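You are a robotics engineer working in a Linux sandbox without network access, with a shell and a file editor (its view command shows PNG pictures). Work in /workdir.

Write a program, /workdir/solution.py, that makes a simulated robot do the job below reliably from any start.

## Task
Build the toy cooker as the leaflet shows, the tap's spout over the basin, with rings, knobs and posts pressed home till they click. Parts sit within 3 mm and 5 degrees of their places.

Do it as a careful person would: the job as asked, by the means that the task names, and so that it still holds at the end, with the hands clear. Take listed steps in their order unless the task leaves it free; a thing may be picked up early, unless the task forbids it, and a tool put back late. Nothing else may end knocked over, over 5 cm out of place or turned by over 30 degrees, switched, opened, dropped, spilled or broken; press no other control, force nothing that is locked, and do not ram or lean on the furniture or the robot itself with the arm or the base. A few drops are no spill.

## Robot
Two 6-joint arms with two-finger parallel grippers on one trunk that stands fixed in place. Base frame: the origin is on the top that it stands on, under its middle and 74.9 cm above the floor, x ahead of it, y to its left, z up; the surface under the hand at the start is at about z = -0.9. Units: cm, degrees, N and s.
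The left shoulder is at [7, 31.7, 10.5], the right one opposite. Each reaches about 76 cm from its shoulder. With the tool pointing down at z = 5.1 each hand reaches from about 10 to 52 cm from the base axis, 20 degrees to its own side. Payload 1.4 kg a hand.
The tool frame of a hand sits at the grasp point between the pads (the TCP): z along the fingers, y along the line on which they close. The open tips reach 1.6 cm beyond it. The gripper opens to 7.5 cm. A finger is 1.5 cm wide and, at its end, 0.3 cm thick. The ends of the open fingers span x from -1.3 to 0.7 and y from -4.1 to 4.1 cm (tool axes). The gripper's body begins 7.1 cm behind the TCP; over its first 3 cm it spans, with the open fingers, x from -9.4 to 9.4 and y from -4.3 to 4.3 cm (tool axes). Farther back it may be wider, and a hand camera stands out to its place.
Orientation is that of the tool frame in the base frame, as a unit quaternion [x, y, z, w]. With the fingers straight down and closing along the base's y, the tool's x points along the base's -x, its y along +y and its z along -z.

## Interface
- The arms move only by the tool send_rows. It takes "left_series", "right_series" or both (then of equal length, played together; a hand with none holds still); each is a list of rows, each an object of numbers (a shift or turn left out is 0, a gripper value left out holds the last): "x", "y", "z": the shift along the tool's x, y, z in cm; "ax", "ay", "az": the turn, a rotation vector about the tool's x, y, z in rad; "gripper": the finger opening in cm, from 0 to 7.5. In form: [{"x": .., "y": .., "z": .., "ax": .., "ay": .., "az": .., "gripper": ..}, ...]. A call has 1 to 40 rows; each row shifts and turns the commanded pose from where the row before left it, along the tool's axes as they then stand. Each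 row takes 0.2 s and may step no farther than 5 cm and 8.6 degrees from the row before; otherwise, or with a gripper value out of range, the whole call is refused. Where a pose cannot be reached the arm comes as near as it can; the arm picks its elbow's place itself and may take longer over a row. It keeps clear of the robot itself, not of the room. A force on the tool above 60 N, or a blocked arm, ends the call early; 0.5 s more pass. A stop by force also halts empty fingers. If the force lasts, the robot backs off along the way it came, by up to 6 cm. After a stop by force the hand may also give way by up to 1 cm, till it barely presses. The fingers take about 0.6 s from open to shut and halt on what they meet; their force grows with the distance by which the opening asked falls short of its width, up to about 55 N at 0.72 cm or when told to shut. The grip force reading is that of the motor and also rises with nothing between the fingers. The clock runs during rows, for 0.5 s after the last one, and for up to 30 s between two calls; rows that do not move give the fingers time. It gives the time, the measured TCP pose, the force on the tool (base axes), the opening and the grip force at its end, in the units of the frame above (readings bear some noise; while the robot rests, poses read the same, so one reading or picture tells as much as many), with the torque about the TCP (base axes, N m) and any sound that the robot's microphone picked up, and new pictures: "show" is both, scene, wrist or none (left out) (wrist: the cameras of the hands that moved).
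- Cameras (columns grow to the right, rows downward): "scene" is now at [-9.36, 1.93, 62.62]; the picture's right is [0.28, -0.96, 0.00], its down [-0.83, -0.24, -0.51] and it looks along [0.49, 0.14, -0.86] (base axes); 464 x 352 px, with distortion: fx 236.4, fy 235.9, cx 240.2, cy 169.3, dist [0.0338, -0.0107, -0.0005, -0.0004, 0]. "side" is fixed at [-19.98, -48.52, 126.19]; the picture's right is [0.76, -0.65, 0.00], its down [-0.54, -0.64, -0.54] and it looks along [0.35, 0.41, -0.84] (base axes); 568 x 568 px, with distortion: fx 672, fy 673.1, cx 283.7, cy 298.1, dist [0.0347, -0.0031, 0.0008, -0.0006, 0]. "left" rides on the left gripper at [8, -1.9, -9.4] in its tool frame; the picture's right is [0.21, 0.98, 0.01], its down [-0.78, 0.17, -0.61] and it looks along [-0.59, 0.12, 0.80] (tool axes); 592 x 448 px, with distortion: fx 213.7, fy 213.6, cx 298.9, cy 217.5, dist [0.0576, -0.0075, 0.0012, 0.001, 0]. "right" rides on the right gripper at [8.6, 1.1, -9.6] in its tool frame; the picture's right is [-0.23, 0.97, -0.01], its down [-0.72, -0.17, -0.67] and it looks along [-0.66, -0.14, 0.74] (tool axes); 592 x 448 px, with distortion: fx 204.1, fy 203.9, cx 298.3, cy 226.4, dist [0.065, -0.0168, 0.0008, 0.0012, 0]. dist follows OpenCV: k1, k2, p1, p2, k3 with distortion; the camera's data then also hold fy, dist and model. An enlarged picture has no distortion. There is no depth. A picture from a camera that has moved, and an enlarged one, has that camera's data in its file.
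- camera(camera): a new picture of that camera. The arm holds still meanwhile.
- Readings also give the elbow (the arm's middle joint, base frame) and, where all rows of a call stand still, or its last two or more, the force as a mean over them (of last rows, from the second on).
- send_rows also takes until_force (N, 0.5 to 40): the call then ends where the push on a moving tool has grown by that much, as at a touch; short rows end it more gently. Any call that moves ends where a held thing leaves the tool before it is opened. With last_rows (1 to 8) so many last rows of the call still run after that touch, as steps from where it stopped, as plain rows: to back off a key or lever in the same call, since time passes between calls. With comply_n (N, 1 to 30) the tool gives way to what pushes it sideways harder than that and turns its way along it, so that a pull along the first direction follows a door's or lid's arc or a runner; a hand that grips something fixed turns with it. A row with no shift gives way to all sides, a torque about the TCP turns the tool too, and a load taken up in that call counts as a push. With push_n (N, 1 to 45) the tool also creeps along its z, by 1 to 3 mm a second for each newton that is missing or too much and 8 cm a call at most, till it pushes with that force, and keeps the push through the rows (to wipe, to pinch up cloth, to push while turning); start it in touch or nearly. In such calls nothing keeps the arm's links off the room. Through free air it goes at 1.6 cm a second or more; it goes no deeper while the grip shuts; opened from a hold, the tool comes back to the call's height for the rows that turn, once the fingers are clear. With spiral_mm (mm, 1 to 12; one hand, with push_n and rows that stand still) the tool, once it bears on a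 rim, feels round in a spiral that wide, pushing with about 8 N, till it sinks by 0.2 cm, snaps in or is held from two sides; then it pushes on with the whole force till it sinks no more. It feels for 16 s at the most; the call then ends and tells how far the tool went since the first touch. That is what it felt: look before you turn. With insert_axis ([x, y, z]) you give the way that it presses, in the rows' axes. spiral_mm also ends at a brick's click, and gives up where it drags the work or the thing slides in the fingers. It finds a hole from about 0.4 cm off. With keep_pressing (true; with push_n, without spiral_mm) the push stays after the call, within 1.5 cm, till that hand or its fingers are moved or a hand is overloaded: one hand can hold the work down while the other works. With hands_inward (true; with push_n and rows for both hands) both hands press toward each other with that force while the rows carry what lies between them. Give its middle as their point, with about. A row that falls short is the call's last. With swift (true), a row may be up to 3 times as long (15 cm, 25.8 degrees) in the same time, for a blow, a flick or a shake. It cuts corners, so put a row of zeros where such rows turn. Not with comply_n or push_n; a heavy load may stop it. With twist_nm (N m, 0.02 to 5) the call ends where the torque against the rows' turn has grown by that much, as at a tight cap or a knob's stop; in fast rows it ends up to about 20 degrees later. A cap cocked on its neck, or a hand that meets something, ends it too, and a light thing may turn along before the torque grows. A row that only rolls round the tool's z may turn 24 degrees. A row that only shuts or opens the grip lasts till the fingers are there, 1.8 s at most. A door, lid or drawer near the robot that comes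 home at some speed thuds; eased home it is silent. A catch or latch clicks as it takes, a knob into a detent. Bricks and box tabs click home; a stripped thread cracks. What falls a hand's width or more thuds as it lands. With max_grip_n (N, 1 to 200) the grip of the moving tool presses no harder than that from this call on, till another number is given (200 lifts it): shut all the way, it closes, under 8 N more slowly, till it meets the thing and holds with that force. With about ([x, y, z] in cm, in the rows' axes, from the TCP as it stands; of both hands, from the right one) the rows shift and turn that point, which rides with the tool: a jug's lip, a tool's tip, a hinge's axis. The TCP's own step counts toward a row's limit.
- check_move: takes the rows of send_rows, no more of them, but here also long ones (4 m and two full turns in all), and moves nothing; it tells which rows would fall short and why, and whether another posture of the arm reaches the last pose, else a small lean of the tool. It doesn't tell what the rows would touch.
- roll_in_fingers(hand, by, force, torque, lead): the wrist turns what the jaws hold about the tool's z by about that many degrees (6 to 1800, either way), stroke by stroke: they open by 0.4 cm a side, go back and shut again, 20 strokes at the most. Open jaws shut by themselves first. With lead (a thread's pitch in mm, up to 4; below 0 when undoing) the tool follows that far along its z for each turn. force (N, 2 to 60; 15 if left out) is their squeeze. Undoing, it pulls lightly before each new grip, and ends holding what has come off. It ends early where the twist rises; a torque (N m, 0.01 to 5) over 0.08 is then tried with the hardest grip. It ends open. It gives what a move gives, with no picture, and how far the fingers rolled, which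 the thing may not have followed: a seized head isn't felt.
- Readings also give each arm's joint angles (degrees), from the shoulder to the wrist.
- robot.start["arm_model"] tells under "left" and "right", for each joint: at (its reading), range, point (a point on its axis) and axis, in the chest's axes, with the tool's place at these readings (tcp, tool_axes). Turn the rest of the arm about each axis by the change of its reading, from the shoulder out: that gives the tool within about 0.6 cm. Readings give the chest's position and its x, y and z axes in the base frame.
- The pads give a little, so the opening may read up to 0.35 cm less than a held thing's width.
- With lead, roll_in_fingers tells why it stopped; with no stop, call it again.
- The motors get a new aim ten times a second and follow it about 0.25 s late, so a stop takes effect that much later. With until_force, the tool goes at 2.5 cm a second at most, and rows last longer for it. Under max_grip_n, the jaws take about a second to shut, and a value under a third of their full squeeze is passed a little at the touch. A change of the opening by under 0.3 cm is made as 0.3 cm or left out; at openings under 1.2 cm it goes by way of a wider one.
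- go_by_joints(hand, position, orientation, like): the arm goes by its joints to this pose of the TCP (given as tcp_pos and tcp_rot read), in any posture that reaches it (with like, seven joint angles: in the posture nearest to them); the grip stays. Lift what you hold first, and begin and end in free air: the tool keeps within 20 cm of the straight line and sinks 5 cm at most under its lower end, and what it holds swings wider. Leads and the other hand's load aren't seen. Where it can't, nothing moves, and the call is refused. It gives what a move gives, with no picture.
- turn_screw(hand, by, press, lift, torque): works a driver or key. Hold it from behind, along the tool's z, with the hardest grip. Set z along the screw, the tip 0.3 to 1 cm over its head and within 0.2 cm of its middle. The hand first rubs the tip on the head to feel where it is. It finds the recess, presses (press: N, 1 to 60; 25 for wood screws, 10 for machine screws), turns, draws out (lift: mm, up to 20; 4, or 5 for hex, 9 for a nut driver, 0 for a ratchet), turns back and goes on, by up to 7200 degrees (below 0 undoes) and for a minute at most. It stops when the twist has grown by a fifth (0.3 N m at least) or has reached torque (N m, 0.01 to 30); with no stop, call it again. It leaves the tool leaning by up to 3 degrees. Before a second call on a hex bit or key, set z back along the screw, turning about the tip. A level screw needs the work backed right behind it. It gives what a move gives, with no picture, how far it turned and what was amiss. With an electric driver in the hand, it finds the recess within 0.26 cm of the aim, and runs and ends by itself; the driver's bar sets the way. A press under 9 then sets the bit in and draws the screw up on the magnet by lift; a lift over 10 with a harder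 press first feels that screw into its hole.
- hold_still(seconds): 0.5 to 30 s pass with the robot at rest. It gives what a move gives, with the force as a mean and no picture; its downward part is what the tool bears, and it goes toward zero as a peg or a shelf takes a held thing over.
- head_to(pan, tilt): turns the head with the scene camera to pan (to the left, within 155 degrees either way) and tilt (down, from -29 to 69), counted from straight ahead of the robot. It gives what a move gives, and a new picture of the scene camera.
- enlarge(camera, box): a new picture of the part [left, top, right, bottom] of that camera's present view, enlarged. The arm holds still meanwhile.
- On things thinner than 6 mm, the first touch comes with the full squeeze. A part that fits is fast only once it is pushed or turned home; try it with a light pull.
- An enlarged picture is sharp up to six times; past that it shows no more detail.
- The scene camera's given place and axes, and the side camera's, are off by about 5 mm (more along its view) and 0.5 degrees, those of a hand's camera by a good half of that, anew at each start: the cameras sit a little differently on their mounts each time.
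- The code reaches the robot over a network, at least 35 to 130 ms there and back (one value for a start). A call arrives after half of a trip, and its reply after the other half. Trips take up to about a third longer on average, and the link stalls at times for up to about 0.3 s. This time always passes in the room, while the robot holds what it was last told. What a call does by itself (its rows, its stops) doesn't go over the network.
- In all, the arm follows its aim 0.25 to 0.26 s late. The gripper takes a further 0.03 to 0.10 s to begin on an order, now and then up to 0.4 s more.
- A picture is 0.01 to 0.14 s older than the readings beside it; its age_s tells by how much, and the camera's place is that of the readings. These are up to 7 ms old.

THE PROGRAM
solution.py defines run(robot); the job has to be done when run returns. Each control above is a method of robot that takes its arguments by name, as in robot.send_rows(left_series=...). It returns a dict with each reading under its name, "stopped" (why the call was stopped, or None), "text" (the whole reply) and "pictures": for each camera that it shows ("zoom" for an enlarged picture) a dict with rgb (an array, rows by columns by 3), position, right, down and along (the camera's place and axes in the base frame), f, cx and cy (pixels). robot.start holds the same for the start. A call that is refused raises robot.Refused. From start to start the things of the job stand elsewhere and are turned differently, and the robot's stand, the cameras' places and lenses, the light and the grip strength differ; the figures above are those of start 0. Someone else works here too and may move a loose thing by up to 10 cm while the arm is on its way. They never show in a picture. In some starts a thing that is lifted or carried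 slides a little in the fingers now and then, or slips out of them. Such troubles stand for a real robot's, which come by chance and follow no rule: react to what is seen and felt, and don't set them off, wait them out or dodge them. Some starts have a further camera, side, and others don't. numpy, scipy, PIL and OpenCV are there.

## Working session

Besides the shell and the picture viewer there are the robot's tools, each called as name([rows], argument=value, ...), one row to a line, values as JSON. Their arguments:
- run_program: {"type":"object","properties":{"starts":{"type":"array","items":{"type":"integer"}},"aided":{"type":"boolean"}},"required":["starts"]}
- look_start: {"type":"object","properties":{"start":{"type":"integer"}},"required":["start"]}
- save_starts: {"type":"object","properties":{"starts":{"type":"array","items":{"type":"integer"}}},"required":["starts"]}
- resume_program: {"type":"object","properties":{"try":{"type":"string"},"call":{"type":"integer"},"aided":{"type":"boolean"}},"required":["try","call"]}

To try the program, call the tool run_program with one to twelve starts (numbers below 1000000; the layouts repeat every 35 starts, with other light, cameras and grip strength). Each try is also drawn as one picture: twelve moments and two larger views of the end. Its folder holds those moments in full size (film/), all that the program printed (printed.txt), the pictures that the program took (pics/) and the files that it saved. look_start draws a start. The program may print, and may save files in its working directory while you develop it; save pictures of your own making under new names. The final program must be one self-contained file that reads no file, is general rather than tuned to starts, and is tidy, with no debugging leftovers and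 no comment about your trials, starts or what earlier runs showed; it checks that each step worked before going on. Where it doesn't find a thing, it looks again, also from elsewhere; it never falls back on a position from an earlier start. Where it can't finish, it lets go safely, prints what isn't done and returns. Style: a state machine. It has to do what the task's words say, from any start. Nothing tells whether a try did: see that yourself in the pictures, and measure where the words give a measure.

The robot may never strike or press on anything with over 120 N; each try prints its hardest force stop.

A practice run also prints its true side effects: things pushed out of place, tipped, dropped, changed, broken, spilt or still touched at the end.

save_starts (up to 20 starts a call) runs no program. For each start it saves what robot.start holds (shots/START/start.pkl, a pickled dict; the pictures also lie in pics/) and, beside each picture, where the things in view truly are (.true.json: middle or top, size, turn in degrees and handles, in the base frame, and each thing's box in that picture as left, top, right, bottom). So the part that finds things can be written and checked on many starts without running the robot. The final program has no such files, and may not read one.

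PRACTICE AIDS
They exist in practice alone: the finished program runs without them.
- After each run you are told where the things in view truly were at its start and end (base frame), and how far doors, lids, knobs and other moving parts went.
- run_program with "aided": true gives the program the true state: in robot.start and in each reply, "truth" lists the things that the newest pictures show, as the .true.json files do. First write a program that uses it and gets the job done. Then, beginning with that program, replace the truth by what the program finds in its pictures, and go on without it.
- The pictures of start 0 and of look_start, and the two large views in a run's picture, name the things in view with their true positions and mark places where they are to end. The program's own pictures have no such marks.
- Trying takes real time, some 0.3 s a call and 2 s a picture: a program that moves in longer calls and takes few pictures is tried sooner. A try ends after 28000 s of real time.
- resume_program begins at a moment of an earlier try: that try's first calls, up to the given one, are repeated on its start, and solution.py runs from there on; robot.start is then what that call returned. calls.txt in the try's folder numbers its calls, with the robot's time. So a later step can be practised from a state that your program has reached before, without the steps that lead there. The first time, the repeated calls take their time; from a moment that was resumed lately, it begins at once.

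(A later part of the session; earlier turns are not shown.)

```bash
cd /workdir && cat src/d_arm.py
```

```text
# ---------------------------------------------------------------- the head and the arms

class Camera:
    """What the head and the hands share; both tell the true pose of their camera from the one that is given."""

    def __init__(self, robot, room, name):
        self.robot, self.room, self.name = robot, room, name
        self.lens = Lens(robot.start["pictures"][name])
        self.mount_error = np.zeros(6)
        self.slack = np.zeros(6)                        # where each joint lies in its backlash, from -1 to 1

    def develop(self, data):
        pose = self.true_pose(given_pose(data), self.slack)
        view = inverse(pose)
        hulls = [carry(view, np.add(middle, half * CUBE)) for middle, half in ROBOT_BOXES[:6]]
        balls = [np.c_[carry(view, MAST_BALLS[:, :3]), MAST_BALLS[:, 3]]]
        for arm in self.room.arms:
            centres, radii = arm.balls(arm.q[None], arm.opening)
            balls.append(np.c_[carry(view, centres[0]), radii + 0.3][-7 if arm is self else 0:])
            hulls += [carry(inverse(self.mount) if arm is self else view @ arm.tool, hull)
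                      for hull in hand_hulls(arm.opening)]
        return Picture(data, pose, hulls, np.vstack(balls))

    def look(self):
        return self.develop(self.robot.camera(camera=self.name)["pictures"][self.name])

    def zoom(self, points, margin):
        """An enlarged picture of these points with a margin (cm) round them."""
        there = carry(inverse(self.pose), points)
        there = there[there[:, 2] > min(2, there[:, 2].max() - 1)]
        pixels = self.lens.project(there[:, None] + margin * halo(there)).reshape(-1, 2).clip(0, self.lens.size)
        size = np.clip(np.ptp(pixels, axis=0), self.lens.size[0] / 7, self.lens.size)
        low = np.clip((pixels.min(0) + pixels.max(0) - size) / 2, 0, self.lens.size - size)
        reply = self.robot.enlarge(camera=self.name, box=[int(v) for v in (*low, *(low + size))])
        return self.develop(reply["pictures"]["zoom"])


class Head(Camera):
    def __init__(self, robot, room):
        super().__init__(robot, room, "scene")
        self.base, self.given = np.eye(4), given_pose(robot.start["pictures"]["scene"])

    @property
    def pose(self):
        return self.true_pose(self.given, self.slack)

    def true_pose(self, given, _slack):
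        return self.base @ given @ twist(self.mount_error)

    def turn_to(self, pan, tilt):
        data = self.robot.head_to(pan=float(pan), tilt=float(tilt))["pictures"]["scene"]
        self.given = given_pose(data)
        return self.develop(data)

    def look_round(self, pans=(50, -50, 5)):
        return [self.turn_to(pan, 56) for pan in pans]

    @staticmethod
    def angles_for(point, aside):
        """The pan and tilt, in degrees, that look past a point by that much."""
        x, y, z = point - NECK
        return (np.degrees([np.arctan2(y, x), np.arctan2(-z, np.hypot(x, y))]) + aside).clip((-150, 0), (150, 68))

    def zoom(self, points, margin):
        """Turns first if the points are out of view, or show better past the arms from another angle."""
        angles = self.angles_for(points.mean(0), grid((0, 15, -15, 30, -30, 45, -45, 60, -60), (0, 15)))
        poses = [self.pose, *shift(*NECK) @ turn(Z, angles[:, 0] * DEG) @ turn(Y, angles[:, 1] * DEG) @ NECK_TO_EYE]
        centres, radii = (np.concatenate(column, -2 + i) for i, column in
                          enumerate(zip(*[arm.balls(arm.q[None], arm.opening) for arm in self.room.arms])))
        shares = []
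        for view in inverse(np.array(poses)):
            there = carry(view, points)
            shares.append((self.lens.holds(self.lens.project(there), 6 + 3 * margin)
                           & ~behind_balls(there, carry(view, centres[0]), radii + 1)).mean())
        if max(shares) > shares[0] + 0.1:
            self.turn_to(*angles[np.argmax(shares) - 1])
        return super().zoom(points, margin)


class Arm(Camera):
    """An arm with its hand and camera. Poses and joint angles are the true ones unless they are called read or given."""

    def __init__(self, robot, room, side):
        super().__init__(robot, room, side)
        self.side = side
        self.load = self.grasp = self.grip = self.held_at = None        # what it holds, how, where, and at what opening
        self.base = self.given_base = shift(*ARM_BASES[side])
        self.offsets, self.sag, self.backlash, self.read_q = np.zeros(6), SAG, BACKLASH, np.zeros(6)
        self.read(robot.start)
        self.command = self.read_q                      # the posture of the commanded pose
        self.aim, self.lead = self.q, np.zeros(6)       # the posture wanted, and by how much the command leads it
        self.given_mount = inverse(tool_at(self.base, self.read_q)) @ given_pose(robot.start["pictures"][side])
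        self.hand, self.clicks = hand_balls(self.given_mount[:3, 3]), 0

    # -- where it is

    def read(self, reply):
        pose = shift(*reply[self.side + "_tcp_pos"])
        pose[:3, :3] = Rotation.from_quat(reply[self.side + "_tcp_rot"]).as_matrix()
        read_q = joints_for(self.given_base, pose)
        self.slack = np.clip(self.slack - (read_q - self.read_q) / (self.backlash + 1e-6), -1, 1)
        self.read_q, self.opening, self.reply = read_q, reply[self.side + "_grip_width"], reply

    def as_true(self, read_q, slack=0):
        return read_q + self.offsets + self.sag * own_weight(read_q) + self.backlash * slack

    def as_read(self, q):
        guess = 2 * q - self.as_true(q)
        return guess + q - self.as_true(guess)

    @property
    def q(self):
        return self.as_true(self.read_q, self.slack)

    @property
    def tool(self):
        return tool_at(self.base, self.q)

    @property
    def target(self):
        return tool_at(self.base, self.aim)

    @property
    def stowed(self):
        return abs(self.aim - STOWED).max() < 8 * DEG

    @property
    def force(self):
        return np.array(self.reply[self.side + "_contact_force"])

    @property
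    def mount(self):
        return self.given_mount @ twist(self.mount_error)

    @property
    def pose(self):
        return self.tool @ self.mount

    def true_pose(self, given, slack):
        read_q = joints_for(self.given_base, given @ inverse(self.given_mount))
        return tool_at(self.base, self.as_true(read_q, slack)) @ self.mount

    def limits(self, margin=0.0):
        return JOINT_LOW + self.offsets + margin, JOINT_HIGH + self.offsets - margin

    def open_hand(self, opening):
        """The centres of the hand's balls in the tool frame, for one or many openings."""
        return self.hand[:, :3] + np.multiply.outer(np.multiply.outer(opening / 2, self.hand[:, 4]), (0, 1, 0))

    def balls(self, q, opening, loaded=False):
        """Centres and radii of balls that cover the hand, what it holds, and the links, in postures q[n, 6]."""
        frames = links(self.base, q)
        groups = [(frames[-1], self.open_hand(opening), self.hand[:, 3])]
        if loaded and self.load:
            groups.append((frames[-1] @ self.grip, self.load.kind.balls[:, :3], self.load.kind.balls[:, 3]))
        groups += [(frames[link], balls[:, :3], balls[:, 3]) for link, balls in LINK_BALLS.items()]
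        return (np.concatenate([carry(frame, centres) for frame, centres, _ in groups], 1),
                np.concatenate([radii for _, _, radii in groups]))

    def fits(self, kind):
        """Which grasps keep all of the hand but its pads clear of the part."""
        room = box_distance(carry(kind.grasps, self.open_hand(kind.widths + 1.6)), kind.boxes) - self.hand[:, 3]
        return (room > np.where(self.hand[:, 4] == 0, 0.6, 0.1)).all(1)

    def way_up(self, tool, height):
        """Postures that lift the fingertips straight up from a pose; the hand tips where the wrist needs it."""
        way, tilt, (low, high) = [joints_for(self.base, tool)], 0.0, self.limits(1.5 * DEG)
        hinge = shift(*(tool @ shift(z=FINGER_TIP))[:3, 3]) @ turn(Z, way[0][0])
        for z in np.arange(0.5, height + 0.01, 0.5):
            tilts = tilt + np.array([0, 0.5, -0.5, 1, -1, 1.5, -1.5, 2, -2, 3, -3, 5, -5, 8, -8]) * DEG
            q = np.nan_to_num(joints_for(self.base, shift(z=z) @ hinge @ turn(Y, tilts) @ inverse(hinge) @ tool))
            good = np.flatnonzero(((q > low) & (q < high)).all(1) & (q[:, 2] > 25 * DEG))
            if len(good) == 0:
                break
            tilt = tilts[good[0]]
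            way.append(q[good[0]])
        return np.array(way)

    # -- moving it

    def call(self, rows, **options):
        self.read(self.robot.send_rows(**{self.side + "_series": rows}, **options))
        self.clicks += any(word in str(self.reply.get("heard")) for word in ("snap", "click"))
        if self.load:
            self.load.pose = self.tool @ self.grip

    def pick_up(self, thing, grasp, grip):
        self.load, self.grasp, self.grip, self.held_at, thing.place = thing, grasp, grip, self.opening, "hand"

    @property
    def has_lost_load(self):
        return self.load is not None and self.opening < max(self.held_at - 0.8, self.held_at / 2)

    def send(self, commands):
        """Takes the commanded pose through these read postures, one a row."""
        commands = np.vstack([self.command, commands])
        poses = tool_at(self.given_base, commands)
        self.call([dict(zip(("x", "y", "z", "ax", "ay", "az"), map(float, step)))
                   for step in untwist(inverse(poses[:-1]) @ poses[1:])])
        self.command = commands[-1]
        if self.reply["stopped"] or self.has_lost_load:
            passed = np.linspace(commands[:-1], commands[1:], 9).reshape(-1, 6)
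            blocked = "blocked" in str(self.reply["stopped"])
            self.command = self.read_q if blocked else passed[length(passed - self.read_q).argmin()]
            self.aim, self.lead = self.as_true(self.command), np.zeros(6)
            raise Trouble(self.reply["stopped"] or f"the {self.load.kind.name} has slipped out of the fingers")

    def follow(self, way, pace, lead=None):
        """Moves the aim along a line of postures, easing in and out, by at most that pace (cm a row)."""
        if not np.isfinite(way).all():
            raise Trouble(f"out of the {self.side} arm's reach")
        leads = np.linspace(self.lead, self.lead if lead is None else lead, len(way) + 1)[1:]
        line = np.vstack([self.command, np.clip(self.as_read(way) + leads, JOINT_LOW, JOINT_HIGH)])
        poses = tool_at(self.given_base, line)
        distances, angles = gap(poses[:-1], poses[1:])
        gone = np.r_[0, np.cumsum(np.max([distances, 34 * angles, 28 * abs(np.diff(line, axis=0)).max(1)], 0) + 1e-6)]
        calls = int(gone[-1] / pace / 36) + 1
        count = int(min(gone[-1] / pace / calls + 4, 2 * gone[-1] / pace + 2))
        speeds = np.minimum(np.minimum(np.arange(count), np.arange(count)[::-1]) + 1, 4)
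        for call in range(calls):
            along = gone[-1] * (call + np.cumsum(speeds) / speeds.sum()) / calls
            self.send(np.transpose([np.interp(along, gone, joint) for joint in line.T]))
        self.aim, self.lead = way[-1], leads[-1]

    def swing(self, way):
        self.follow(way[1:], 2.6 if self.load else 4.0, np.zeros(6))

    def travel(self, q, margin=2.5):
        """Goes to a posture by a way that keeps clear of everything."""
        if not np.isfinite(q).all():
            raise Trouble(f"out of the {self.side} arm's reach")
        if abs(q - self.aim).max() > 0.5 * DEG:
            for way in self.room.path(self, q, margin):
                self.swing(way)

    def hover(self, tool, height=10.0):
        """Travels to a place above a pose where the hand is well clear of everything."""
        way = self.way_up(tool, height)
        room = self.room.clearances(self, np.nan_to_num(way), self.opening, loaded=True)[0]
        self.travel(way[(np.minimum(room, 3) - 0.01 * abs(np.arange(len(way)) - 3)).argmax()])

    def descend(self, tool):
        """Comes down on a pose from above."""
        self.follow(self.way_up(tool, self.target[2, 3] - tool[2, 3])[::-1], 1.0)

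    def rise(self, height):
        self.follow(self.way_up(self.target, height), 1.5)

    def slide(self, tool, pace=1.0):
        """Takes the tool straight to a pose."""
        self.follow(joints_for(self.base, blend(self.target, tool, np.linspace(0, 1, 13)[1:])), pace)

    def lean(self, lead, pace=1.0):
        """Changes by how much the command leads the aim."""
        self.follow(np.tile(self.aim, (12, 1)), pace, lead)

    def settle(self, within, tries):
        """Makes up for what the soft joints lag behind."""
        for _ in range(tries):
            distance, angle = gap(self.tool, self.target)
            if distance + 3 * angle > within:
                self.lean(np.clip(self.lead + self.aim - self.q, -4 * DEG, 4 * DEG))

    def stray(self):
        """The change of posture that would undo what the tool has turned and gone sideways from its aim."""
        return joints_for(self.base, shift(z=self.tool[2, 3] - self.target[2, 3]) @ self.target) - self.q

    def step_down(self, depth):
        self.follow(joints_for(self.base, shift(z=-depth) @ self.target)[None], 0.6, self.lead + 0.8 * self.stray())

    @property
    def held_up(self):
        """By how much something keeps the tool above its aim."""
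        return self.tool[2, 3] - self.target[2, 3]

    def bear_down(self, point, most):
        """Leads the soft joints so that they press straight down at a point, harder and harder, till a click."""
        clicks = self.clicks
        for force in np.arange(most % 6 + 6, most + 1, 6):
            more = np.clip(self.force + (0, 0, -force), (-3, -3, -9), 3) * (0.4, 0.4, 1)
            lead = self.lead + joint_torques(links(self.base, self.q), point, more) / STIFFNESS
            if self.clicks > clicks or length(self.as_read(self.aim) + lead - self.read_q) > 21 * DEG:
                break
            self.lean(lead, 0.6)
            note("  push", force, self.force, self.reply[self.side + "_moment"], self.clicks - clicks, "%.1f" % (length(lead) / DEG))  #D

    def relax(self):
        """Takes the place where the tool has got to as its aim, so that it pushes no more."""
        for _ in range(2):
            self.follow(np.linspace(self.aim, self.q, 12), 1.5, np.zeros(6))

    def set_jaws(self, opening, force=200):
        self.call([{"gripper": float(np.clip(opening, 0, WIDEST))}, {"x": 0.0}], max_grip_n=force)

    def resync(self):
        """Makes sure, in free air, that the robot has the commanded pose where this program thinks it is."""
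        pose = tool_at(self.given_base, self.command)
        self.read(self.robot.go_by_joints(hand=self.side, position=pose[:3, 3].tolist(),
                                          orientation=Rotation.from_matrix(pose[:3, :3]).as_quat().tolist(),
                                          like=list(self.reply[self.side + "_joint angles"])))
```

```bash
cd /workdir && cat src/e_plan.py
```

```text
# ---------------------------------------------------------------- room and planning

class Thing:
    """One object of the toy; place is "table", "rest", "socket", "hand" or "home"."""

    def __init__(self, kind, pose, place="table"):
        self.kind, self.pose, self.place = kind, pose, place
        self.clicked, self.origin = False, None         # origin is the spot from which it was last taken
        self.shunned = Counter()                        # how often each arm and grasp has failed with it

    @property
    def corners(self):
        return carry(self.pose, self.kind.corners)

    @property
    def middle(self):
        return carry(self.pose, self.kind.middle[None])[0]


def box_distance(points, boxes):
    out = np.full(points.shape[:-1], np.inf)
    for middle, half in boxes:
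        beyond = abs(points - middle) - half
        out = np.minimum(out, length(np.maximum(beyond, 0)) + np.minimum(beyond.max(-1), 0))
    return out


class Room:
    """Everything that an arm must keep clear of."""
    CORNER, CELLS = np.array([-40.0, -100.0, 0.0]), (135, 200, 40)      # the 1 cm grid of the fixed things
    FAR = 12.0

    def __init__(self):
        self.table, self.arms, self.edges = -0.4, [], np.zeros((0, 3))
        self.things, self.missing = [], []              # the things whose places are known, and groups of the others
        self.set_clutter(np.zeros(self.CELLS[:2]))

    def named(self, name):
        return [thing for thing in self.things if thing.kind.name == name]

    def at(self, *places):
        return [thing for thing in self.things if thing.place in places]

    @property
    def block(self):
        if not self.named("block"):
            raise Trouble("the block is not to be seen")
        return self.named("block")[0]

    def group(self, thing):
        """A thing on the table with the parts that stand in it."""
        return [thing] + self.at(*{"block": ("home", "socket"), "rest": ("rest",)}.get(thing.kind.name, ()))

    def lose(self, group):
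        self.things = [thing for thing in self.things if thing not in group]
        self.missing.append(group)

    @staticmethod
    def lift_for(thing):
        """How far a part has to go straight up to come free."""
        return {"table": 2.0, "rest": 3.0, "socket": thing.kind.entry + 1}[thing.place]

    def set_clutter(self, heights):
        """Takes the height of whatever else stands on each cell of the table."""
        self.heights = heights  #D
        free = np.arange(self.CELLS[2]) + 1 > heights[:, :, None]
        self.clutter = np.full(self.CELLS, self.FAR, np.float32)
        if not free.all():
            self.clutter[:] = np.minimum(ndimage.distance_transform_edt(free) - 0.5, self.FAR)

    def inset(self, points):
        """How far points lie inside the table's edges."""
        return np.min(-(points[..., :2] @ self.edges[:, :2].T + self.edges[:, 2]), -1, initial=99)

    def distance(self, points, skip=()):
        out = np.minimum(points[..., 2] - self.table, self.FAR)
        cells = np.moveaxis(points - self.CORNER - (0, 0, self.table), -1, 0)
        out = np.minimum(out, ndimage.map_coordinates(self.clutter, cells, order=1, mode="nearest"))
        for edge in self.edges[self.edges[:, 0] > 0.4]:                 # a wall may rise from any edge ahead
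            out = np.minimum(out, -(points[..., :2] @ edge[:2] + edge[2]))
        for thing in self.things:
            if thing.place != "hand" and thing not in skip:
                near = length(points - thing.middle) < thing.kind.radius + self.FAR
                out[near] = np.minimum(out[near], box_distance(carry(inverse(thing.pose), points[near]),
                                                               thing.kind.boxes))
        return out

    def clearances(self, arm, q, opening, skip=(), loaded=False):
        """The room that an arm has in the postures q[n, 6] from things, the trunk, itself and the other arm."""
        centres, radii = arm.balls(q, opening, loaded)
        things = self.distance(centres, skip) - radii
        things[:, :4] += 0.45                                           # the fingertips work close to things
        trunk = np.full(things.shape, self.FAR)
        trunk[:, :-9] = box_distance(centres[:, :-9], ROBOT_BOXES[:4])
        close = length(centres[..., :2] - (-8, 0)) < 24
        trunk[close] = np.minimum(trunk[close], box_distance(centres[close], ROBOT_BOXES[4:]))
        own = length(centres[:, 8:-9:2, None] - centres[:, None, -4:]) - radii[8:-9:2, None] - radii[-4:] + 1
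        wrist = centres[:, -11, :2] - arm.base[:2, 3]                   # must stay ahead of the first joint's axis
        ahead = wrist[:, 0] * np.cos(q[:, 0]) + wrist[:, 1] * np.sin(q[:, 0])
        other, = set(self.arms) - {arm}
        there, sizes = other.balls(other.q[None], WIDEST)
        apart = [(length(centres[:, ::2] - centre) - radii[::2]).min(1) - size - 3
                 for centre, size in zip(there[0, sizes > 2], sizes[sizes > 2])]
        return np.array([things.min(1), (trunk - radii).min(1), own.min((1, 2)), 4 * (ahead - 6), np.min(apart, 0)])

    def clearance(self, arm, q, opening, skip=(), loaded=False):
        return self.clearances(arm, q, opening, skip, loaded).min(0)

    def path(self, arm, goal, margin=2.5):
        """Free lines of postures that lead from the arm's own to the goal, with the hand as low as may be."""
        ends = np.array([arm.aim, goal])
        room = self.clearances(arm, ends, arm.opening, loaded=True)[:, None] - 0.15
        tips = tool_at(arm.base, ends)[:, :3, 3]

        def free(q):
            away = length(tool_at(arm.base, q)[:, None, :3, 3] - tips)
            needed = np.minimum(margin, (room + 0.15 * away).min(2))
            return all((self.clearances(arm, q[i::3], arm.opening, loaded=True) >= needed[:, i::3]).all()
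                       for i in range(3))

        def line(a, b):
            return np.linspace(a, b, int(abs(b - a).max() / (2 * DEG)) + 12)

        straight, (low, high) = tool_at(arm.base, line(*ends)), arm.limits(0.5 * DEG)
        shares = np.linspace(0, 1, len(straight))
        for hump in (0, 2, 4, 7, 10, 14, 19):
            heights = tips[0, 2] + shares * (tips[1, 2] - tips[0, 2]) + hump * (1 - (2 * shares - 1) ** 8)
            q = np.clip(joints_for(arm.base, shift(z=(heights - straight[:, 2, 3]).clip(0)) @ straight),
                        np.minimum(low, ends.min(0)), np.maximum(high, ends.max(0)))
            if (abs(np.diff([ends[0], *q, goal], axis=0)) < 12 * DEG).all() and free(q):
                return [q]
        for attempt in range(250):
            share = 0.07 * attempt if attempt < 12 else RANDOM.uniform(0, 0.7, (2, 1))
            vias = ends + share * (STOWED - ends) * (0, 1, 1, 1, 0, 0)
            vias += (attempt >= 12) * RANDOM.normal(0, (0.25, 0.15, 0.2, 0.3, 0.2, 0.4), (2, 6))
            way = [ends[0], *np.clip(vias, low, high), goal]
            if all(free(line(a, b)) for a, b in zip(way, way[1:])):
                for i in (2, 1):
                    if free(line(way[i - 1], way[i + 1])):
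                        del way[i]
                return [line(a, b) for a, b in zip(way, way[1:])]
        raise Trouble(f"no free way for the {arm.side} arm")


Spot = namedtuple("Spot", "pose place lift")
Move = namedtuple("Move", "arm grasp source target")
Table = namedtuple("Table", "spot costs poses")


def jaw_room(kind, grasp, taking):
    """The opening of the jaws before they take a part, or after they let it go."""
    return np.minimum(kind.widths[grasp] + (2.4 if taking else 1.0), WIDEST)


def seat(kind, block_pose, place):
    return Spot(block_pose @ shift(*np.array(place) * kind.scale), "home", kind.entry + 1.1)


def reach_costs(arm, q):
    """A cost for each posture that grows near the joints' ends and with a stretched arm; inf if it is out."""
    q, (low, high) = np.nan_to_num(q), arm.limits()
    spare = np.minimum(q - low, high - q).min(-1)
    costs = 1.5 * ramp(spare, 12 * DEG, 0) ** 2 + ramp(q[..., 2], 65 * DEG, 35 * DEG) + 0.12 * q[..., 5] ** 2
    return np.where((spare > 2.5 * DEG) & (q[..., 2] > 35 * DEG), costs + 0.3 * q[..., 4] ** 2, np.inf)


class Planner:
    """Chooses arms and grasps, and places to put a part down between two grasps."""

    def __init__(self, room):
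        self.room = room

    def posture_costs(self, arm, tools, opening, skip=()):
        """A cost for each tool pose that grows near the joints' ends and near obstacles; inf if it is out."""
        q = joints_for(arm.base, tools)
        costs = reach_costs(arm, q)
        ok = np.isfinite(costs)
        if ok.any():
            room = self.room.clearance(arm, q[ok], np.broadcast_to(opening, ok.shape)[ok], skip)
            costs[ok] += np.where(room > 0.35, 1.2 * ramp(room, 1.8, 0.6) + 3 * ramp(room, 0.65, 0.35), np.inf)
        return costs

    def table(self, thing, spot, taking):
        """For each arm and grasp the cost of working at a spot, and the twin of the spot's pose that gives it."""
        kind, costs, poses = thing.kind, [], []
        twins, grasps = spot.pose @ kind.twins, np.arange(len(kind.grasps))
        tools = twins[:, None] @ kind.grasps
        low = shift(z=kind.drop * (spot.place == "home")) @ tools
        opening = np.broadcast_to(jaw_room(kind, grasps, taking), tools.shape[:2])
        for arm in self.room.arms:
            cost = np.where(arm.fits(kind) & (tools[..., 2, 2] < 0.1), 0.0, np.inf)
            for stage in (shift(z=spot.lift + 0.5) @ tools, low, low @ shift(z=-4), shift(z=spot.lift / 2) @ low):
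                left = np.isfinite(cost)
                cost[left] = np.maximum(cost[left], self.posture_costs(arm, stage[left], opening[left], [thing]))
            costs.append(cost.min(0))
            poses.append(twins[cost.argmin(0)])
        return Table(spot, np.array(costs), np.array(poses))

    def best_move(self, thing, source, target):
        costs = source.costs + target.costs[:, thing.kind.settles] + thing.kind.costs
        for (arm, grasp), count in thing.shunned.items():
            costs[self.room.arms.index(arm), grasp] += 1.5 * count
        arm, grasp = np.unravel_index(costs.argmin(), costs.shape)
        return costs[arm, grasp], Move(self.room.arms[arm], grasp, source.poses[arm, grasp],
                                       target.spot._replace(pose=target.poses[arm, grasp]))

    def table_spots(self, thing, count, keep_off=()):
        """Ways to put a part down on free places of the table that lie well within reach."""
        room, kind = self.room, thing.kind
        points = grid(np.arange(11, 56, 3), np.arange(-57, 66, 3), [room.table + 1.0])
        around = points[:, None] + grid(*[np.linspace(-1, 1, 7) * (kind.radius + 1.5)] * 2, [0])
        space = np.minimum(room.distance(around, [thing]), box_distance(around, ROBOT_BOXES))
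        for other in keep_off:
            space = np.minimum(space, box_distance(carry(inverse(other.pose), around), other.kind.boxes) - 2)
        reach = np.array([length(points[:, :2] - base[:2]) for base in ARM_BASES.values()])
        costs = (abs(reach - 32).max(0) / 12 + ramp(reach.min(0), 26, 16) * 4 + length(points - thing.middle) / 25
                 - room.distance(points + (0, 0, 6), [thing]))
        costs[(space.min(1) < 0.95) | (room.inset(points) < kind.radius + 6)] = np.inf
        spots = []
        for _ in range(count):
            if np.isfinite(costs).any():
                point = points[costs.argmin()]
                costs[length(points - point) < 11] = np.inf
                for lie in kind.lies:
                    if kind.round or lie[2, :3] @ thing.pose[2, :3] > 0.9:
                        yaws = [0] if kind.round and abs(lie[2, 2]) > 0.9 else np.arange(0, 360, 30) * DEG
                        spots += [Spot(shift(*point[:2], room.table) @ turn(Z, yaw) @ lie, "table", 2.0)
                                  for yaw in yaws[:len(yaws) // (1 if kind.round else len(kind.twins))]]
        return spots

    def taking(self, thing):
        if thing.place == "hand":
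            costs = np.full((2, len(thing.kind.grasps)), np.inf)
            for arm, row in zip(self.room.arms, costs):
                if arm.load is thing:
                    row[arm.grasp] = 0
            return Table(None, costs, np.tile(thing.pose, costs.shape + (1, 1)))
        return self.table(thing, Spot(thing.pose, thing.place, self.room.lift_for(thing)), True)

    def route(self, thing, goal):
        """The cost and the first move of the best way to bring a part to its goal; the cost is inf without one.

        On the way the part may be put down on the table, and the tap in its socket turned the wrong way.
        """
        start, end = self.taking(thing), self.table(thing, goal, False)
        best = self.best_move(thing, start, end)
        if best[0] > 7 and thing.place != "rest" and np.isfinite(start.costs).any() and np.isfinite(end.costs).any():
            lying = [self.table(thing, spot, True) for spot in self.table_spots(thing, 6 * (thing.place == "table"))]
            halts = [self.table(thing, goal._replace(pose=goal.pose @ turn(Z, angle * DEG), place="socket"), False)
                     for angle in (90, 180, 270) if thing.kind.name == "tap" and thing.place == "table"]
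            onward = [(0, end)] + [(self.best_move(thing, halt, end)[0] + 3, halt) for halt in halts]
            for table in lying + halts:
                cost, move = self.best_move(thing, start, table)
                cost += 3 + min(more + self.best_move(thing, table, to)[0] for more, to in onward)
                if cost < best[0]:
                    best = cost, move
        return best

    def way_aside(self, thing, keep_off):
        """The cost and the move that put a part down clear of other things."""
        start = self.taking(thing)
        return min((self.best_move(thing, start, self.table(thing, spot, True))
                    for spot in self.table_spots(thing, 5, keep_off)), key=lambda way: way[0], default=(np.inf, None))

    def pressing(self, arm, thing):
        """The pose in which shut fingers best touch the top of a part; None if there is none."""
        top = shift(*(thing.pose @ shift(z=thing.kind.corners[:, 2].max()))[:3, 3])
        swings, tilts = grid(np.arange(0, 360, 15), np.arange(0, 51, 10)).T * DEG
        tools = top @ turn(Z, swings) @ turn(Y, -tilts) @ POINTING_DOWN @ shift(-0.6 * (tilts > 0), 0, -FINGER_TIP)
        costs = 2 * tilts + np.maximum(*[self.posture_costs(arm, shift(z=z) @ tools, 0.0, [thing]) for z in (2, -1)])
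        return tools[costs.argmin()] if np.isfinite(costs).any() else None

    def lookouts(self, arm, points, reach, count):
        """Postures well clear of everything, the places of the hand's camera in them, and which points it has in view."""
        q = RANDOM.uniform(*arm.limits(6 * DEG), (count, 6))
        toward = points[RANDOM.integers(len(points), size=count)] - ARM_BASES[arm.side]
        q[:, 0] = np.arctan2(toward[:, 1], toward[:, 0]) + RANDOM.uniform(-0.9, 0.9, count)
        q[:, 1:3] = RANDOM.uniform((-25 * DEG, 45 * DEG), (65 * DEG, 150 * DEG), (count, 2))
        q[:, 4] *= 0.6
        tools = tool_at(arm.base, q)
        q = q[(tools[:, 2, 2] < -0.35) & (tools[:, 2, 3] > 9) & (abs(q[:, 0]) < 110 * DEG)]
        eyes = tool_at(arm.base, q) @ arm.mount
        there, away = carry(inverse(eyes), points), eyes[:, None, :3, 3] - points
        seen = (arm.lens.holds(arm.lens.project(there), 15) & (there[..., 1] < 0.15 * there[..., 2])
                & (length(away) < reach) & (away[..., 2] > 0.38 * length(away)))
        keep = np.argsort(-seen.sum(1))[:1500]
        keep = keep[self.room.clearance(arm, q[keep], WIDEST) > 6]
        return q[keep], eyes[keep, :3, 3], seen[keep]

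    # -- where the block should stand

    def building_cost(self, block, pose, steps, aside=()):
        """How hard the remaining steps would be with the block at this pose; 30 counts for one out of reach."""
        before = [(thing, thing.pose, thing.place) for thing in self.room.things]
        for thing in self.room.things:
            if thing is block or thing.place == "home":
                thing.pose = pose @ inverse(before[self.room.things.index(block)][1]) @ thing.pose
        total = 0
        for name, place in steps:
            loose = [t for t in self.room.things if t.kind.name == name and t.place != "home"]
            for thing in loose[:1]:
                goal = seat(thing.kind, pose, place)
                start, end = self.taking(thing), self.table(thing, goal, False)
                cost = self.best_move(thing, start, end)[0]
                if thing.place != "rest":
                    relayed = (end.costs + thing.kind.costs).min() + 3 + (0 if thing in aside else start.costs.min())
                    cost = min(cost, relayed)
                total += min(cost * (2 if name in ("post", "board", "plank") else 1), 30)
                thing.pose, thing.place = goal.pose, "home"
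        for thing, old_pose, old_place in before:
            thing.pose, thing.place = old_pose, old_place
        return total

    def rough_costs(self, poses, steps):
        """A quick guess of building_cost for many poses, from the reach for the high parts alone."""
        total = np.zeros(len(poses))
        for name, place in steps:
            for thing in [t for t in self.room.things if t.kind.name == name and t.place == "rest"][:1]:
                kind, start, best = thing.kind, self.taking(thing), np.full(len(poses), 15.0)
                goal = seat(kind, np.eye(4), place)
                for arm, costs in zip(self.room.arms, start.costs + kind.costs):
                    easy = np.argsort(costs)[:min(40, np.isfinite(costs).sum())]
                    tools = (shift(z=goal.lift + 0.5) @ goal.pose @ kind.twins)[:, None] @ kind.grasps[easy]
                    cost = costs[easy] + reach_costs(arm, joints_for(arm.base, poses[:, None, None] @ tools))
                    best = np.minimum(best, cost.min((1, 2), initial=np.inf))
                total += 2 * best
        return total

    def drag(self, block, pose):
        """The cost, arm and grasp to slide the block to a pose, and the loose parts that lie in its way."""
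        room, kind = self.room, block.kind
        way = blend(block.pose, pose, np.linspace(0, 1, 7))
        light = [t for t in room.things if t.place == "table" and t.kind.entry]
        rim = carry(way, kind.points[kind.points[:, 2] == 0][:120:2] - (0, 0, 3))
        space = np.minimum(room.distance(rim, light + [block]), box_distance(rim, ROBOT_BOXES)).min(1)
        if (space < np.minimum(2.3, space[0] - 0.2 + 0.5 * np.arange(7))).any() or room.inset(rim).min() < 2:
            return np.inf, None, None, []
        aside = []
        for thing in light:
            space = box_distance(carry(inverse(way) @ thing.pose, thing.kind.balls[:, :3]), kind.boxes[:1]).min(1)
            if (space < np.minimum(3.5, space[0] - 0.2 + 0.5 * np.arange(7))).any():
                aside.append(thing)
        if not all(np.isfinite(self.taking(thing).costs).any() for thing in aside):
            return np.inf, None, None, []
        tools = np.concatenate([way[::2], shift(z=4) @ way[::6]])[:, None] @ kind.grasps
        costs = np.array([self.posture_costs(arm, tools, WIDEST, [block] + aside).max(0) + kind.costs
                          for arm in room.arms])
        arm, grasp = np.unravel_index(costs.argmin(), costs.shape)
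        return costs.min() + 3 * len(aside), room.arms[arm], grasp, aside

    def better_stand(self, block, steps):
        """A pose to which it pays to slide the block, or None if it stands well enough."""
        now = self.building_cost(block, block.pose, steps)
        moves = grid(np.arange(-16, 13, 4), np.arange(-16, 17, 4), np.arange(-75, 76, 15))
        poses = shift(moves[:, 0], moves[:, 1]) @ block.pose @ turn(Z, moves[:, 2] * DEG)
        effort = 6 + 0.25 * length(moves[:, :2]) + 0.05 * abs(moves[:, 2])
        best, tried = (now, None), 0
        if now > 42:
            order = effort + self.rough_costs(poses, steps)
            for i in np.argsort(order):
                if tried < (5 if best[0] < 60 else 16) and np.isfinite(order[i]):
                    cost, _, _, aside = self.drag(block, poses[i])
                    if np.isfinite(cost):
                        tried += 1
                        order[length((moves - moves[i]) / (4, 4, 15)) < 1.8] = np.inf
                        cost += effort[i] + self.building_cost(block, poses[i], steps, aside)
                        if cost < best[0]:
                            best = cost, poses[i]
        return best[1]
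```

```bash
cd /workdir && cat src/f_survey.py
```

```text
# ---------------------------------------------------------------- finding things

def filled_rest(kinds):
    """The rest with the parts that start in it."""
    d, scale = REST, kinds["rest"].scale
    return [Thing(kinds["rest"], np.eye(4))] + [
        Thing(kinds[name], shift(*np.multiply((x, y, d["floor"]), scale)), "rest") for name, x, y in
        (("board", 0, d["board_y"]), ("post", -d["post_x"], d["post_y"]), ("post", d["post_x"], d["post_y"]))]


def sliding(things, reach, degrees, height=0.1):
    """The play of things that stand on the table as one."""
    upright = things[0].kind.round and abs(things[0].pose[2, 2]) > 0.9
    return Play(things, shift(*things[0].middle), (reach, reach, height), (0, 0, 0 if upright else degrees))


def leaning(thing, degrees=3.0):
    """The play of a part that stands loosely in a slot."""
    return Play([thing], thing.pose @ shift(z=0.8), (0.15, 0.08, 0.03),
                (degrees, degrees, 2) if thing.kind.name == "post" else (degrees, 0.1, 0.3))


class Finder:
    """Looks for things on the table: first by their colours, then by their outlines."""

    def __init__(self, room):
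        self.room, self.refuted = room, []              # the kinds and places where a closer look has found nothing

    def cells(self, step, round_about=(25, 0), reach=95):
        """Points on the free part of the table that the arms can get at."""
        points = grid(*[np.arange(-reach, reach + 0.01, step)] * 2, [self.room.table]) + (*round_about[:2], 0)
        free = (self.room.inset(points) > 1) & (length(points[:, :2] - round_about[:2]) <= reach)
        free &= np.min([length(points[:, :2] - base[:2]) for base in ARM_BASES.values()], 0) < 85
        free &= box_distance(points, ROBOT_BOXES) > 1.5
        for thing in self.room.at("table"):
            free &= box_distance(carry(inverse(thing.pose), points + (0, 0, 1)), thing.kind.boxes[:1]) > 0.4
        return points[free]

    def concealed(self, points, eyes):
        """Which points the robot's feet or one of the things hide from the eyes."""
        out = hidden(points, eyes, [prism(np.array(middle), np.array(half)) for middle, half in ROBOT_BOXES[:6]])
        for thing in self.room.at("table", "rest"):
            if thing.kind.radius > 6:
                view = inverse(thing.pose)
                out |= hidden(carry(view, points), carry(view, eyes), thing.kind.solids[:1])
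        return out

    def top_view(self, pictures, maps, height=0.0):
        """The highest value that the pictures' maps have at that height over each cell of the room's grid."""
        cells = np.insert(np.indices(Room.CELLS[:2], float).reshape(2, -1).T, 2, self.room.table + height, 1) + Room.CORNER
        return np.max([lookup(image, picture.pixels(cells)) for picture, image in zip(pictures, maps)],
                      0).reshape(Room.CELLS[:2])

    def map_table(self, pictures):
        top = ndimage.binary_opening(self.top_view(pictures, [p.colour("table") for p in pictures]) > 0.6, iterations=1)
        labels, count = ndimage.label(top)
        sizes = np.bincount(labels[top], minlength=count + 1)
        if sizes.max() < 1000:
            raise Trouble("the table is not to be seen")
        cells = np.argwhere(sizes[labels] > 120) + Room.CORNER[:2]
        corners = cv2.boxPoints(cv2.minAreaRect(cells.astype(np.float32)))
        self.room.edges = ConvexHull(corners).equations - (0, 0, 1)

    def map_clutter(self, pictures):
        """Takes whatever is neither table nor known for an obstacle, as high as the pictures allow it to be."""
        strange = [np.pad(cv2.morphologyEx(((p.colour("table")[1:-1, 1:-1] < 0.2) & ~p.covered(self.room.things, 0.9))
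                                           .astype(np.uint8), cv2.MORPH_OPEN, np.ones((5, 5))), 1) for p in pictures]
        inside = self.room.inset(np.moveaxis(np.indices(Room.CELLS[:2]), 0, -1) + Room.CORNER[:2]) > 2.5
        standing = ndimage.binary_opening(inside & (self.top_view(pictures, strange) > 0))
        tallest = 2 * ndimage.maximum_filter(ndimage.distance_transform_edt(standing), 15)
        heights = np.zeros(Room.CELLS[:2])
        for height in range(int(tallest.max())):
            standing &= (self.top_view(pictures, strange, height) > 0) & (height < tallest)
            heights += standing
        self.room.set_clutter(heights)

    def candidates(self, group, lies, pictures, cells, count):
        """The poses on these cells at which a group of things has the right colours, the best first."""
        kind, found = group[0].kind, []
        members = [(t.kind, inverse(group[0].pose) @ t.pose) for t in group if t.place in ("table", "rest")]
        stands = [turn(Z, yaw * DEG) @ lie for lie in lies
                  for yaw in ([0] if kind.round and abs(lie[2, 2]) > 0.9 else range(0, 360, 12))]
        for picture in pictures:
            known = np.pad(picture.covered(self.room.things), 1)
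            maps = [np.where(known, np.float32(0.2), picture.colour(part.colour)) for part, _ in members]
            for stand in stands:
                probes = cells[:, None] + carry(stand @ members[-1][1], members[-1][0].skin[:3])
                poses = shift(*cells[lookup(maps[-1], picture.pixels(probes)).mean(1) > 0.25].T) @ stand
                scores = np.mean([colour_match(picture, part, inverse(picture.pose) @ poses @ place, image)
                                  for (part, place), image in zip(members, maps)], 0)
                best = np.argsort(-scores)[:300 // len(stands) + 10]
                found += [(scores[i], poses[i]) for i in best if scores[i] > 0.15]
        chosen, middle = [], shift(*kind.middle)
        for _, pose in sorted(found, key=lambda pair: -pair[0]):
            if len(chosen) < count:
                distances, angles = gap(np.reshape(chosen, (-1, 4, 4)) @ middle, pose @ middle)
                if not ((distances < 0.25 * kind.radius + 1.5) & (angles < 30 * DEG)).any():
                    chosen.append(pose)
        return chosen

    def match(self, group, picture, reach, degrees, rounds):
        """Fits a group to a picture near where it stands; gives a merit from 0 to 1, and the fit."""
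        plays = [sliding(group, reach, degrees)] + [leaning(thing) for thing in group if thing.place == "rest"]
        fit = Fit([picture], group, plays, self.room.things).search(group[:4], rounds, 200 * len(plays)).polish()
        return np.mean([fit.quality(thing) * ramp(fit.colour(thing), 0.05, 0.4) for thing in group[:len(plays)]]), fit

    def confirm(self, group, view, camera):
        """Whether a group still stands where it did, as far as a view or else a closer look can tell."""
        merit, fit = self.match(group, view, 0.2, 1, 0)
        fit.undo()
        if merit < 0.4 and len(fit.matches[group[0]]) > 25:
            merit, fit = self.match(group, camera.zoom(group[0].corners, 3), 0.4, 4, 6)
            if merit > 0.3 and group[0].kind.entry:
                return True
            fit.undo()
            note("confirm", group[0].kind.name, "%.2f" % merit)  #D
            return merit > 0.3
        return True

    def recognise(self, group, lies, picture, near):
        """The merit of the best fit of a group near a point, and the poses of its things."""
        kind, best = group[0].kind, (0, [])
        count = 12 if kind.name == "tap" else 1 + 2 * len(lies)
        for pose in self.candidates(group, lies, [picture], self.cells(0.7 + kind.radius / 30, near, 3), count):
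            things = [Thing(t.kind, pose @ inverse(group[0].pose) @ t.pose, t.place) for t in group]
            merit = self.match(things, picture, 0.4 + kind.radius / 25, 8, 5)[0]
            merit *= 0.75 if kind.round and pose[2, 2] < 0.9 else 1         # its plain sides fit more easily
            best = max(best, (merit, [thing.pose for thing in things]), key=lambda pair: pair[0])
        return best

    def find(self, group, views, camera, least=0.42):
        """Takes closer looks at the likely places in the views till a missing group is recognised."""
        kind, looks, best = group[0].kind, 0, (least, None)
        for pose in self.candidates(group, kind.lies, views, self.cells(0.8 + kind.radius / 18), 60):
            middle = Thing(kind, pose).middle
            if looks < 4 and best[0] < 0.55 and not any(name == (kind.name, camera.name) and length(middle - place) < 3
                                                        for name, place in self.refuted):
                looks += 1
                corners = [carry(pose @ inverse(group[0].pose) @ t.pose, t.kind.corners) for t in group]
                merit, poses = self.recognise(group, kind.lies, camera.zoom(np.vstack(corners), 3), middle)
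                note("  look", kind.name, middle[:2], "%.2f" % merit)  #D
                best = max(best, (merit, poses), key=lambda pair: pair[0])
                if merit < least:
                    self.refuted.append(((kind.name, camera.name), middle))
        if best[1]:
            for thing, pose in zip(group, best[1]):
                thing.pose = pose
            self.room.missing.remove(group)
            self.room.things += group
            note("FOUND", kind.name, group[0].middle[:2], "%.2f" % best[0], group[0].pose[2, :3])  #D

    def find_missing(self, views, camera):
        for group in sorted(self.room.missing, key=lambda group: (group[0].kind.name == "tap", -group[0].kind.radius)):
            self.find(group, views, camera)

    def find_sized(self, make, views, camera):
        """Finds a thing whose size is not known yet."""
        kind, best, pictures = make(1.0), (0.2, []), []
        for pose in self.candidates([Thing(kind, np.eye(4))], kind.lies, views, self.cells(2), 4):
            thing = Thing(kind, pose)
            if not pictures or length(thing.middle - pictures[-1][1]) > 5:
                if best[0] > 0.5:
                    break
                pictures.append((camera.zoom(carry(pose, kind.corners), 5), thing.middle))
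            picture, eye = pictures[-1][0], pictures[-1][0].pose[:3, 3]
            sight = shift(*thing.middle)
            sight[:3, :3] = np.transpose([*halo(eye - thing.middle, 4)[:2], unit(eye - thing.middle)])
            fit = Fit([picture], [thing], [Play([thing], sight, (0, 0, 4.5), 0), sliding([thing], kind.radius / 10, 8, 0)])
            if fit.search([thing], 9, 600).polish(0.5).quality(thing) > best[0]:
                foot = (thing.pose @ inverse(kind.lies[0]))[:3, 3]
                sized = make((eye[2] - self.room.table) / (eye[2] - foot[2]))
                pose = shift(*eye + sized.scale * (foot - eye)) @ turn(Z, heading(thing.pose)) @ sized.lies[0]
                best = fit.quality(thing), [Thing(sized, pose)]
        note("SIZED", kind.name, "%.2f" % best[0], [(t.middle[:2], round(t.kind.scale, 3)) for t in best[1]])  #D
        self.room.things += best[1]


# ---------------------------------------------------------------- calibration

class Calibration:
    """Works out from views of the block how the joints' readings and the cameras' mounts are off, and the toy's size."""
    BLOCK_SPREADS = np.array([2, 2, 0.6, 2 * DEG, 0.03])                # place, heading, size
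    HEAD_SPREADS = np.array([[0.5, 0.5, 0.9, 0.5 * DEG, 0.5 * DEG, 0.5 * DEG],          # the camera's mount
                             [0.8, 0.8, 0.2, 0.7 * DEG, 1.0 * DEG, 0]])                 # the mast's foot
    ARM_SPREADS = np.array([np.array([1.2, 1.0, 1.5, 2.8, 2.5, 2.8]) * DEG,             # the joints' zeros
                            [0.25, 0.25, 0.25, 0.3 * DEG, 0.3 * DEG, 0.3 * DEG],        # the camera's mount
                            [0.4, 0.4, 0.3, 0.7 * DEG, 1.3 * DEG, 0],                   # the arm's foot
                            0.3 * SAG + 0.03 * DEG, 0.5 * BACKLASH])
    UNSTEADY = np.r_[[0.05] * 3, [0.13 * DEG] * 3]                      # what no calibration explains

    def __init__(self, room, head, block):
        self.room, self.head, self.block = room, head, block
        self.first = np.r_[block.pose[:2, 3], room.table, heading(block.pose), block.kind.scale]
        self.sightings = {camera: [] for camera in [head] + room.arms}
        self.values = np.zeros(17 + self.ARM_SPREADS.size * len(room.arms))

    def postures(self, arm, planner, count):
        """Postures, unlike each other and near the block, from which a hand's camera sees it."""
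        top = carry(self.block.pose, self.block.kind.points[self.block.kind.points[:, 2] == 0][::9])
        q, eyes, seen = planner.lookouts(arm, top, 60, 40000)
        q, away = q[seen.mean(1) > 0.85], length(eyes - top.mean(0))[seen.mean(1) > 0.85]
        if len(q) < count:
            raise Trouble(f"the {arm.side} hand's camera cannot be brought to see the block")
        chosen = [np.argsort(away)[len(q) // 2]]
        while len(chosen) < count:
            unlike = length((q[:, None] - q[chosen]) * (1.3, 1, 1, 1, 1, 0.6)).min(1)
            chosen.append((unlike / (away + 25)).argmax())
        return q[chosen]

    def add(self, camera, picture, shifts, degrees):
        """Measures the camera's pose, which may be off by that much, against the block; tells whether it could."""
        frame = picture.pose if camera is self.head else camera.tool
        lever, play = inverse(picture.pose) @ frame, Play([picture], frame, shifts, degrees)
        fit = Fit([picture], [self.block], [play], self.room.things)
        for _ in range(3):
            fit.undo()
            if fit.search([self.block], 11, 700).polish(0.4).quality(self.block) > 0.55:
                break
        note("sight", camera.name, "q %.2f" % fit.quality(self.block), fit.values * play.spreads / np.repeat((1, DEG), 3))  #D
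        if fit.quality(self.block) > 0.45:
            doubt = np.linalg.inv(fit.knowledge + 0.01 * np.eye(6)) * np.outer(play.spreads, play.spreads)
            relative = inverse(self.block.pose) @ picture.pose
            relative[:3, 3] /= self.block.kind.scale
            weights = np.linalg.inv(np.linalg.cholesky(2 * doubt + np.diag(self.UNSTEADY ** 2)))
            self.sightings[camera].append((picture.given, camera.slack, relative, lever, weights))
            self.solve()
        return fit.quality(self.block) > 0.45

    def check(self, pan, tilt):
        """Adds a view of the head, turned by that much from the block, which must not have moved meanwhile."""
        self.head.turn_to(*self.head.angles_for(self.block.middle, (pan, tilt)))
        if not self.add(self.head, self.head.zoom(self.block.corners, 2), 0.5, 0.5):
            raise Trouble("the block is not where it was")

    def adopt(self, values):
        own = values[5:17].reshape(2, 6) * self.HEAD_SPREADS
        self.head.mount_error, self.head.base = own[0], twist(own[1])
        for arm, own in zip(self.room.arms, values[17:].reshape(-1, 5, 6) * self.ARM_SPREADS):
            arm.offsets, arm.mount_error, arm.base = own[0], own[1], arm.given_base @ twist(own[2])
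            arm.sag, arm.backlash = SAG + own[3], abs(BACKLASH + own[4])
        x, y, self.room.table, yaw, scale = self.first + values[:5] * self.BLOCK_SPREADS
        return shift(x, y, self.room.table + BLOCK["high"] * scale) @ turn(Z, yaw), scale

    def misses(self, values):
        pose, scale = self.adopt(values)
        out = [values]
        for camera, sightings in self.sightings.items():
            if sightings:
                given, slack, relative, lever, weights = (np.array(column) for column in zip(*sightings))
                relative[:, :3, 3] *= scale
                miss = untwist(inverse(pose @ relative @ lever) @ camera.true_pose(given, slack) @ lever)
                miss = weights @ miss[..., None]
                out.append((miss / (1 + (miss ** 2).sum(1, keepdims=True) / 40) ** 0.3).ravel())
        return np.concatenate(out)

    def solve(self):
        self.values = least_squares(self.misses, self.values, method="lm", xtol=1e-4, ftol=1e-5).x
        self.block.pose, scale = self.adopt(self.values)
        self.block.kind = make_block(scale)
```

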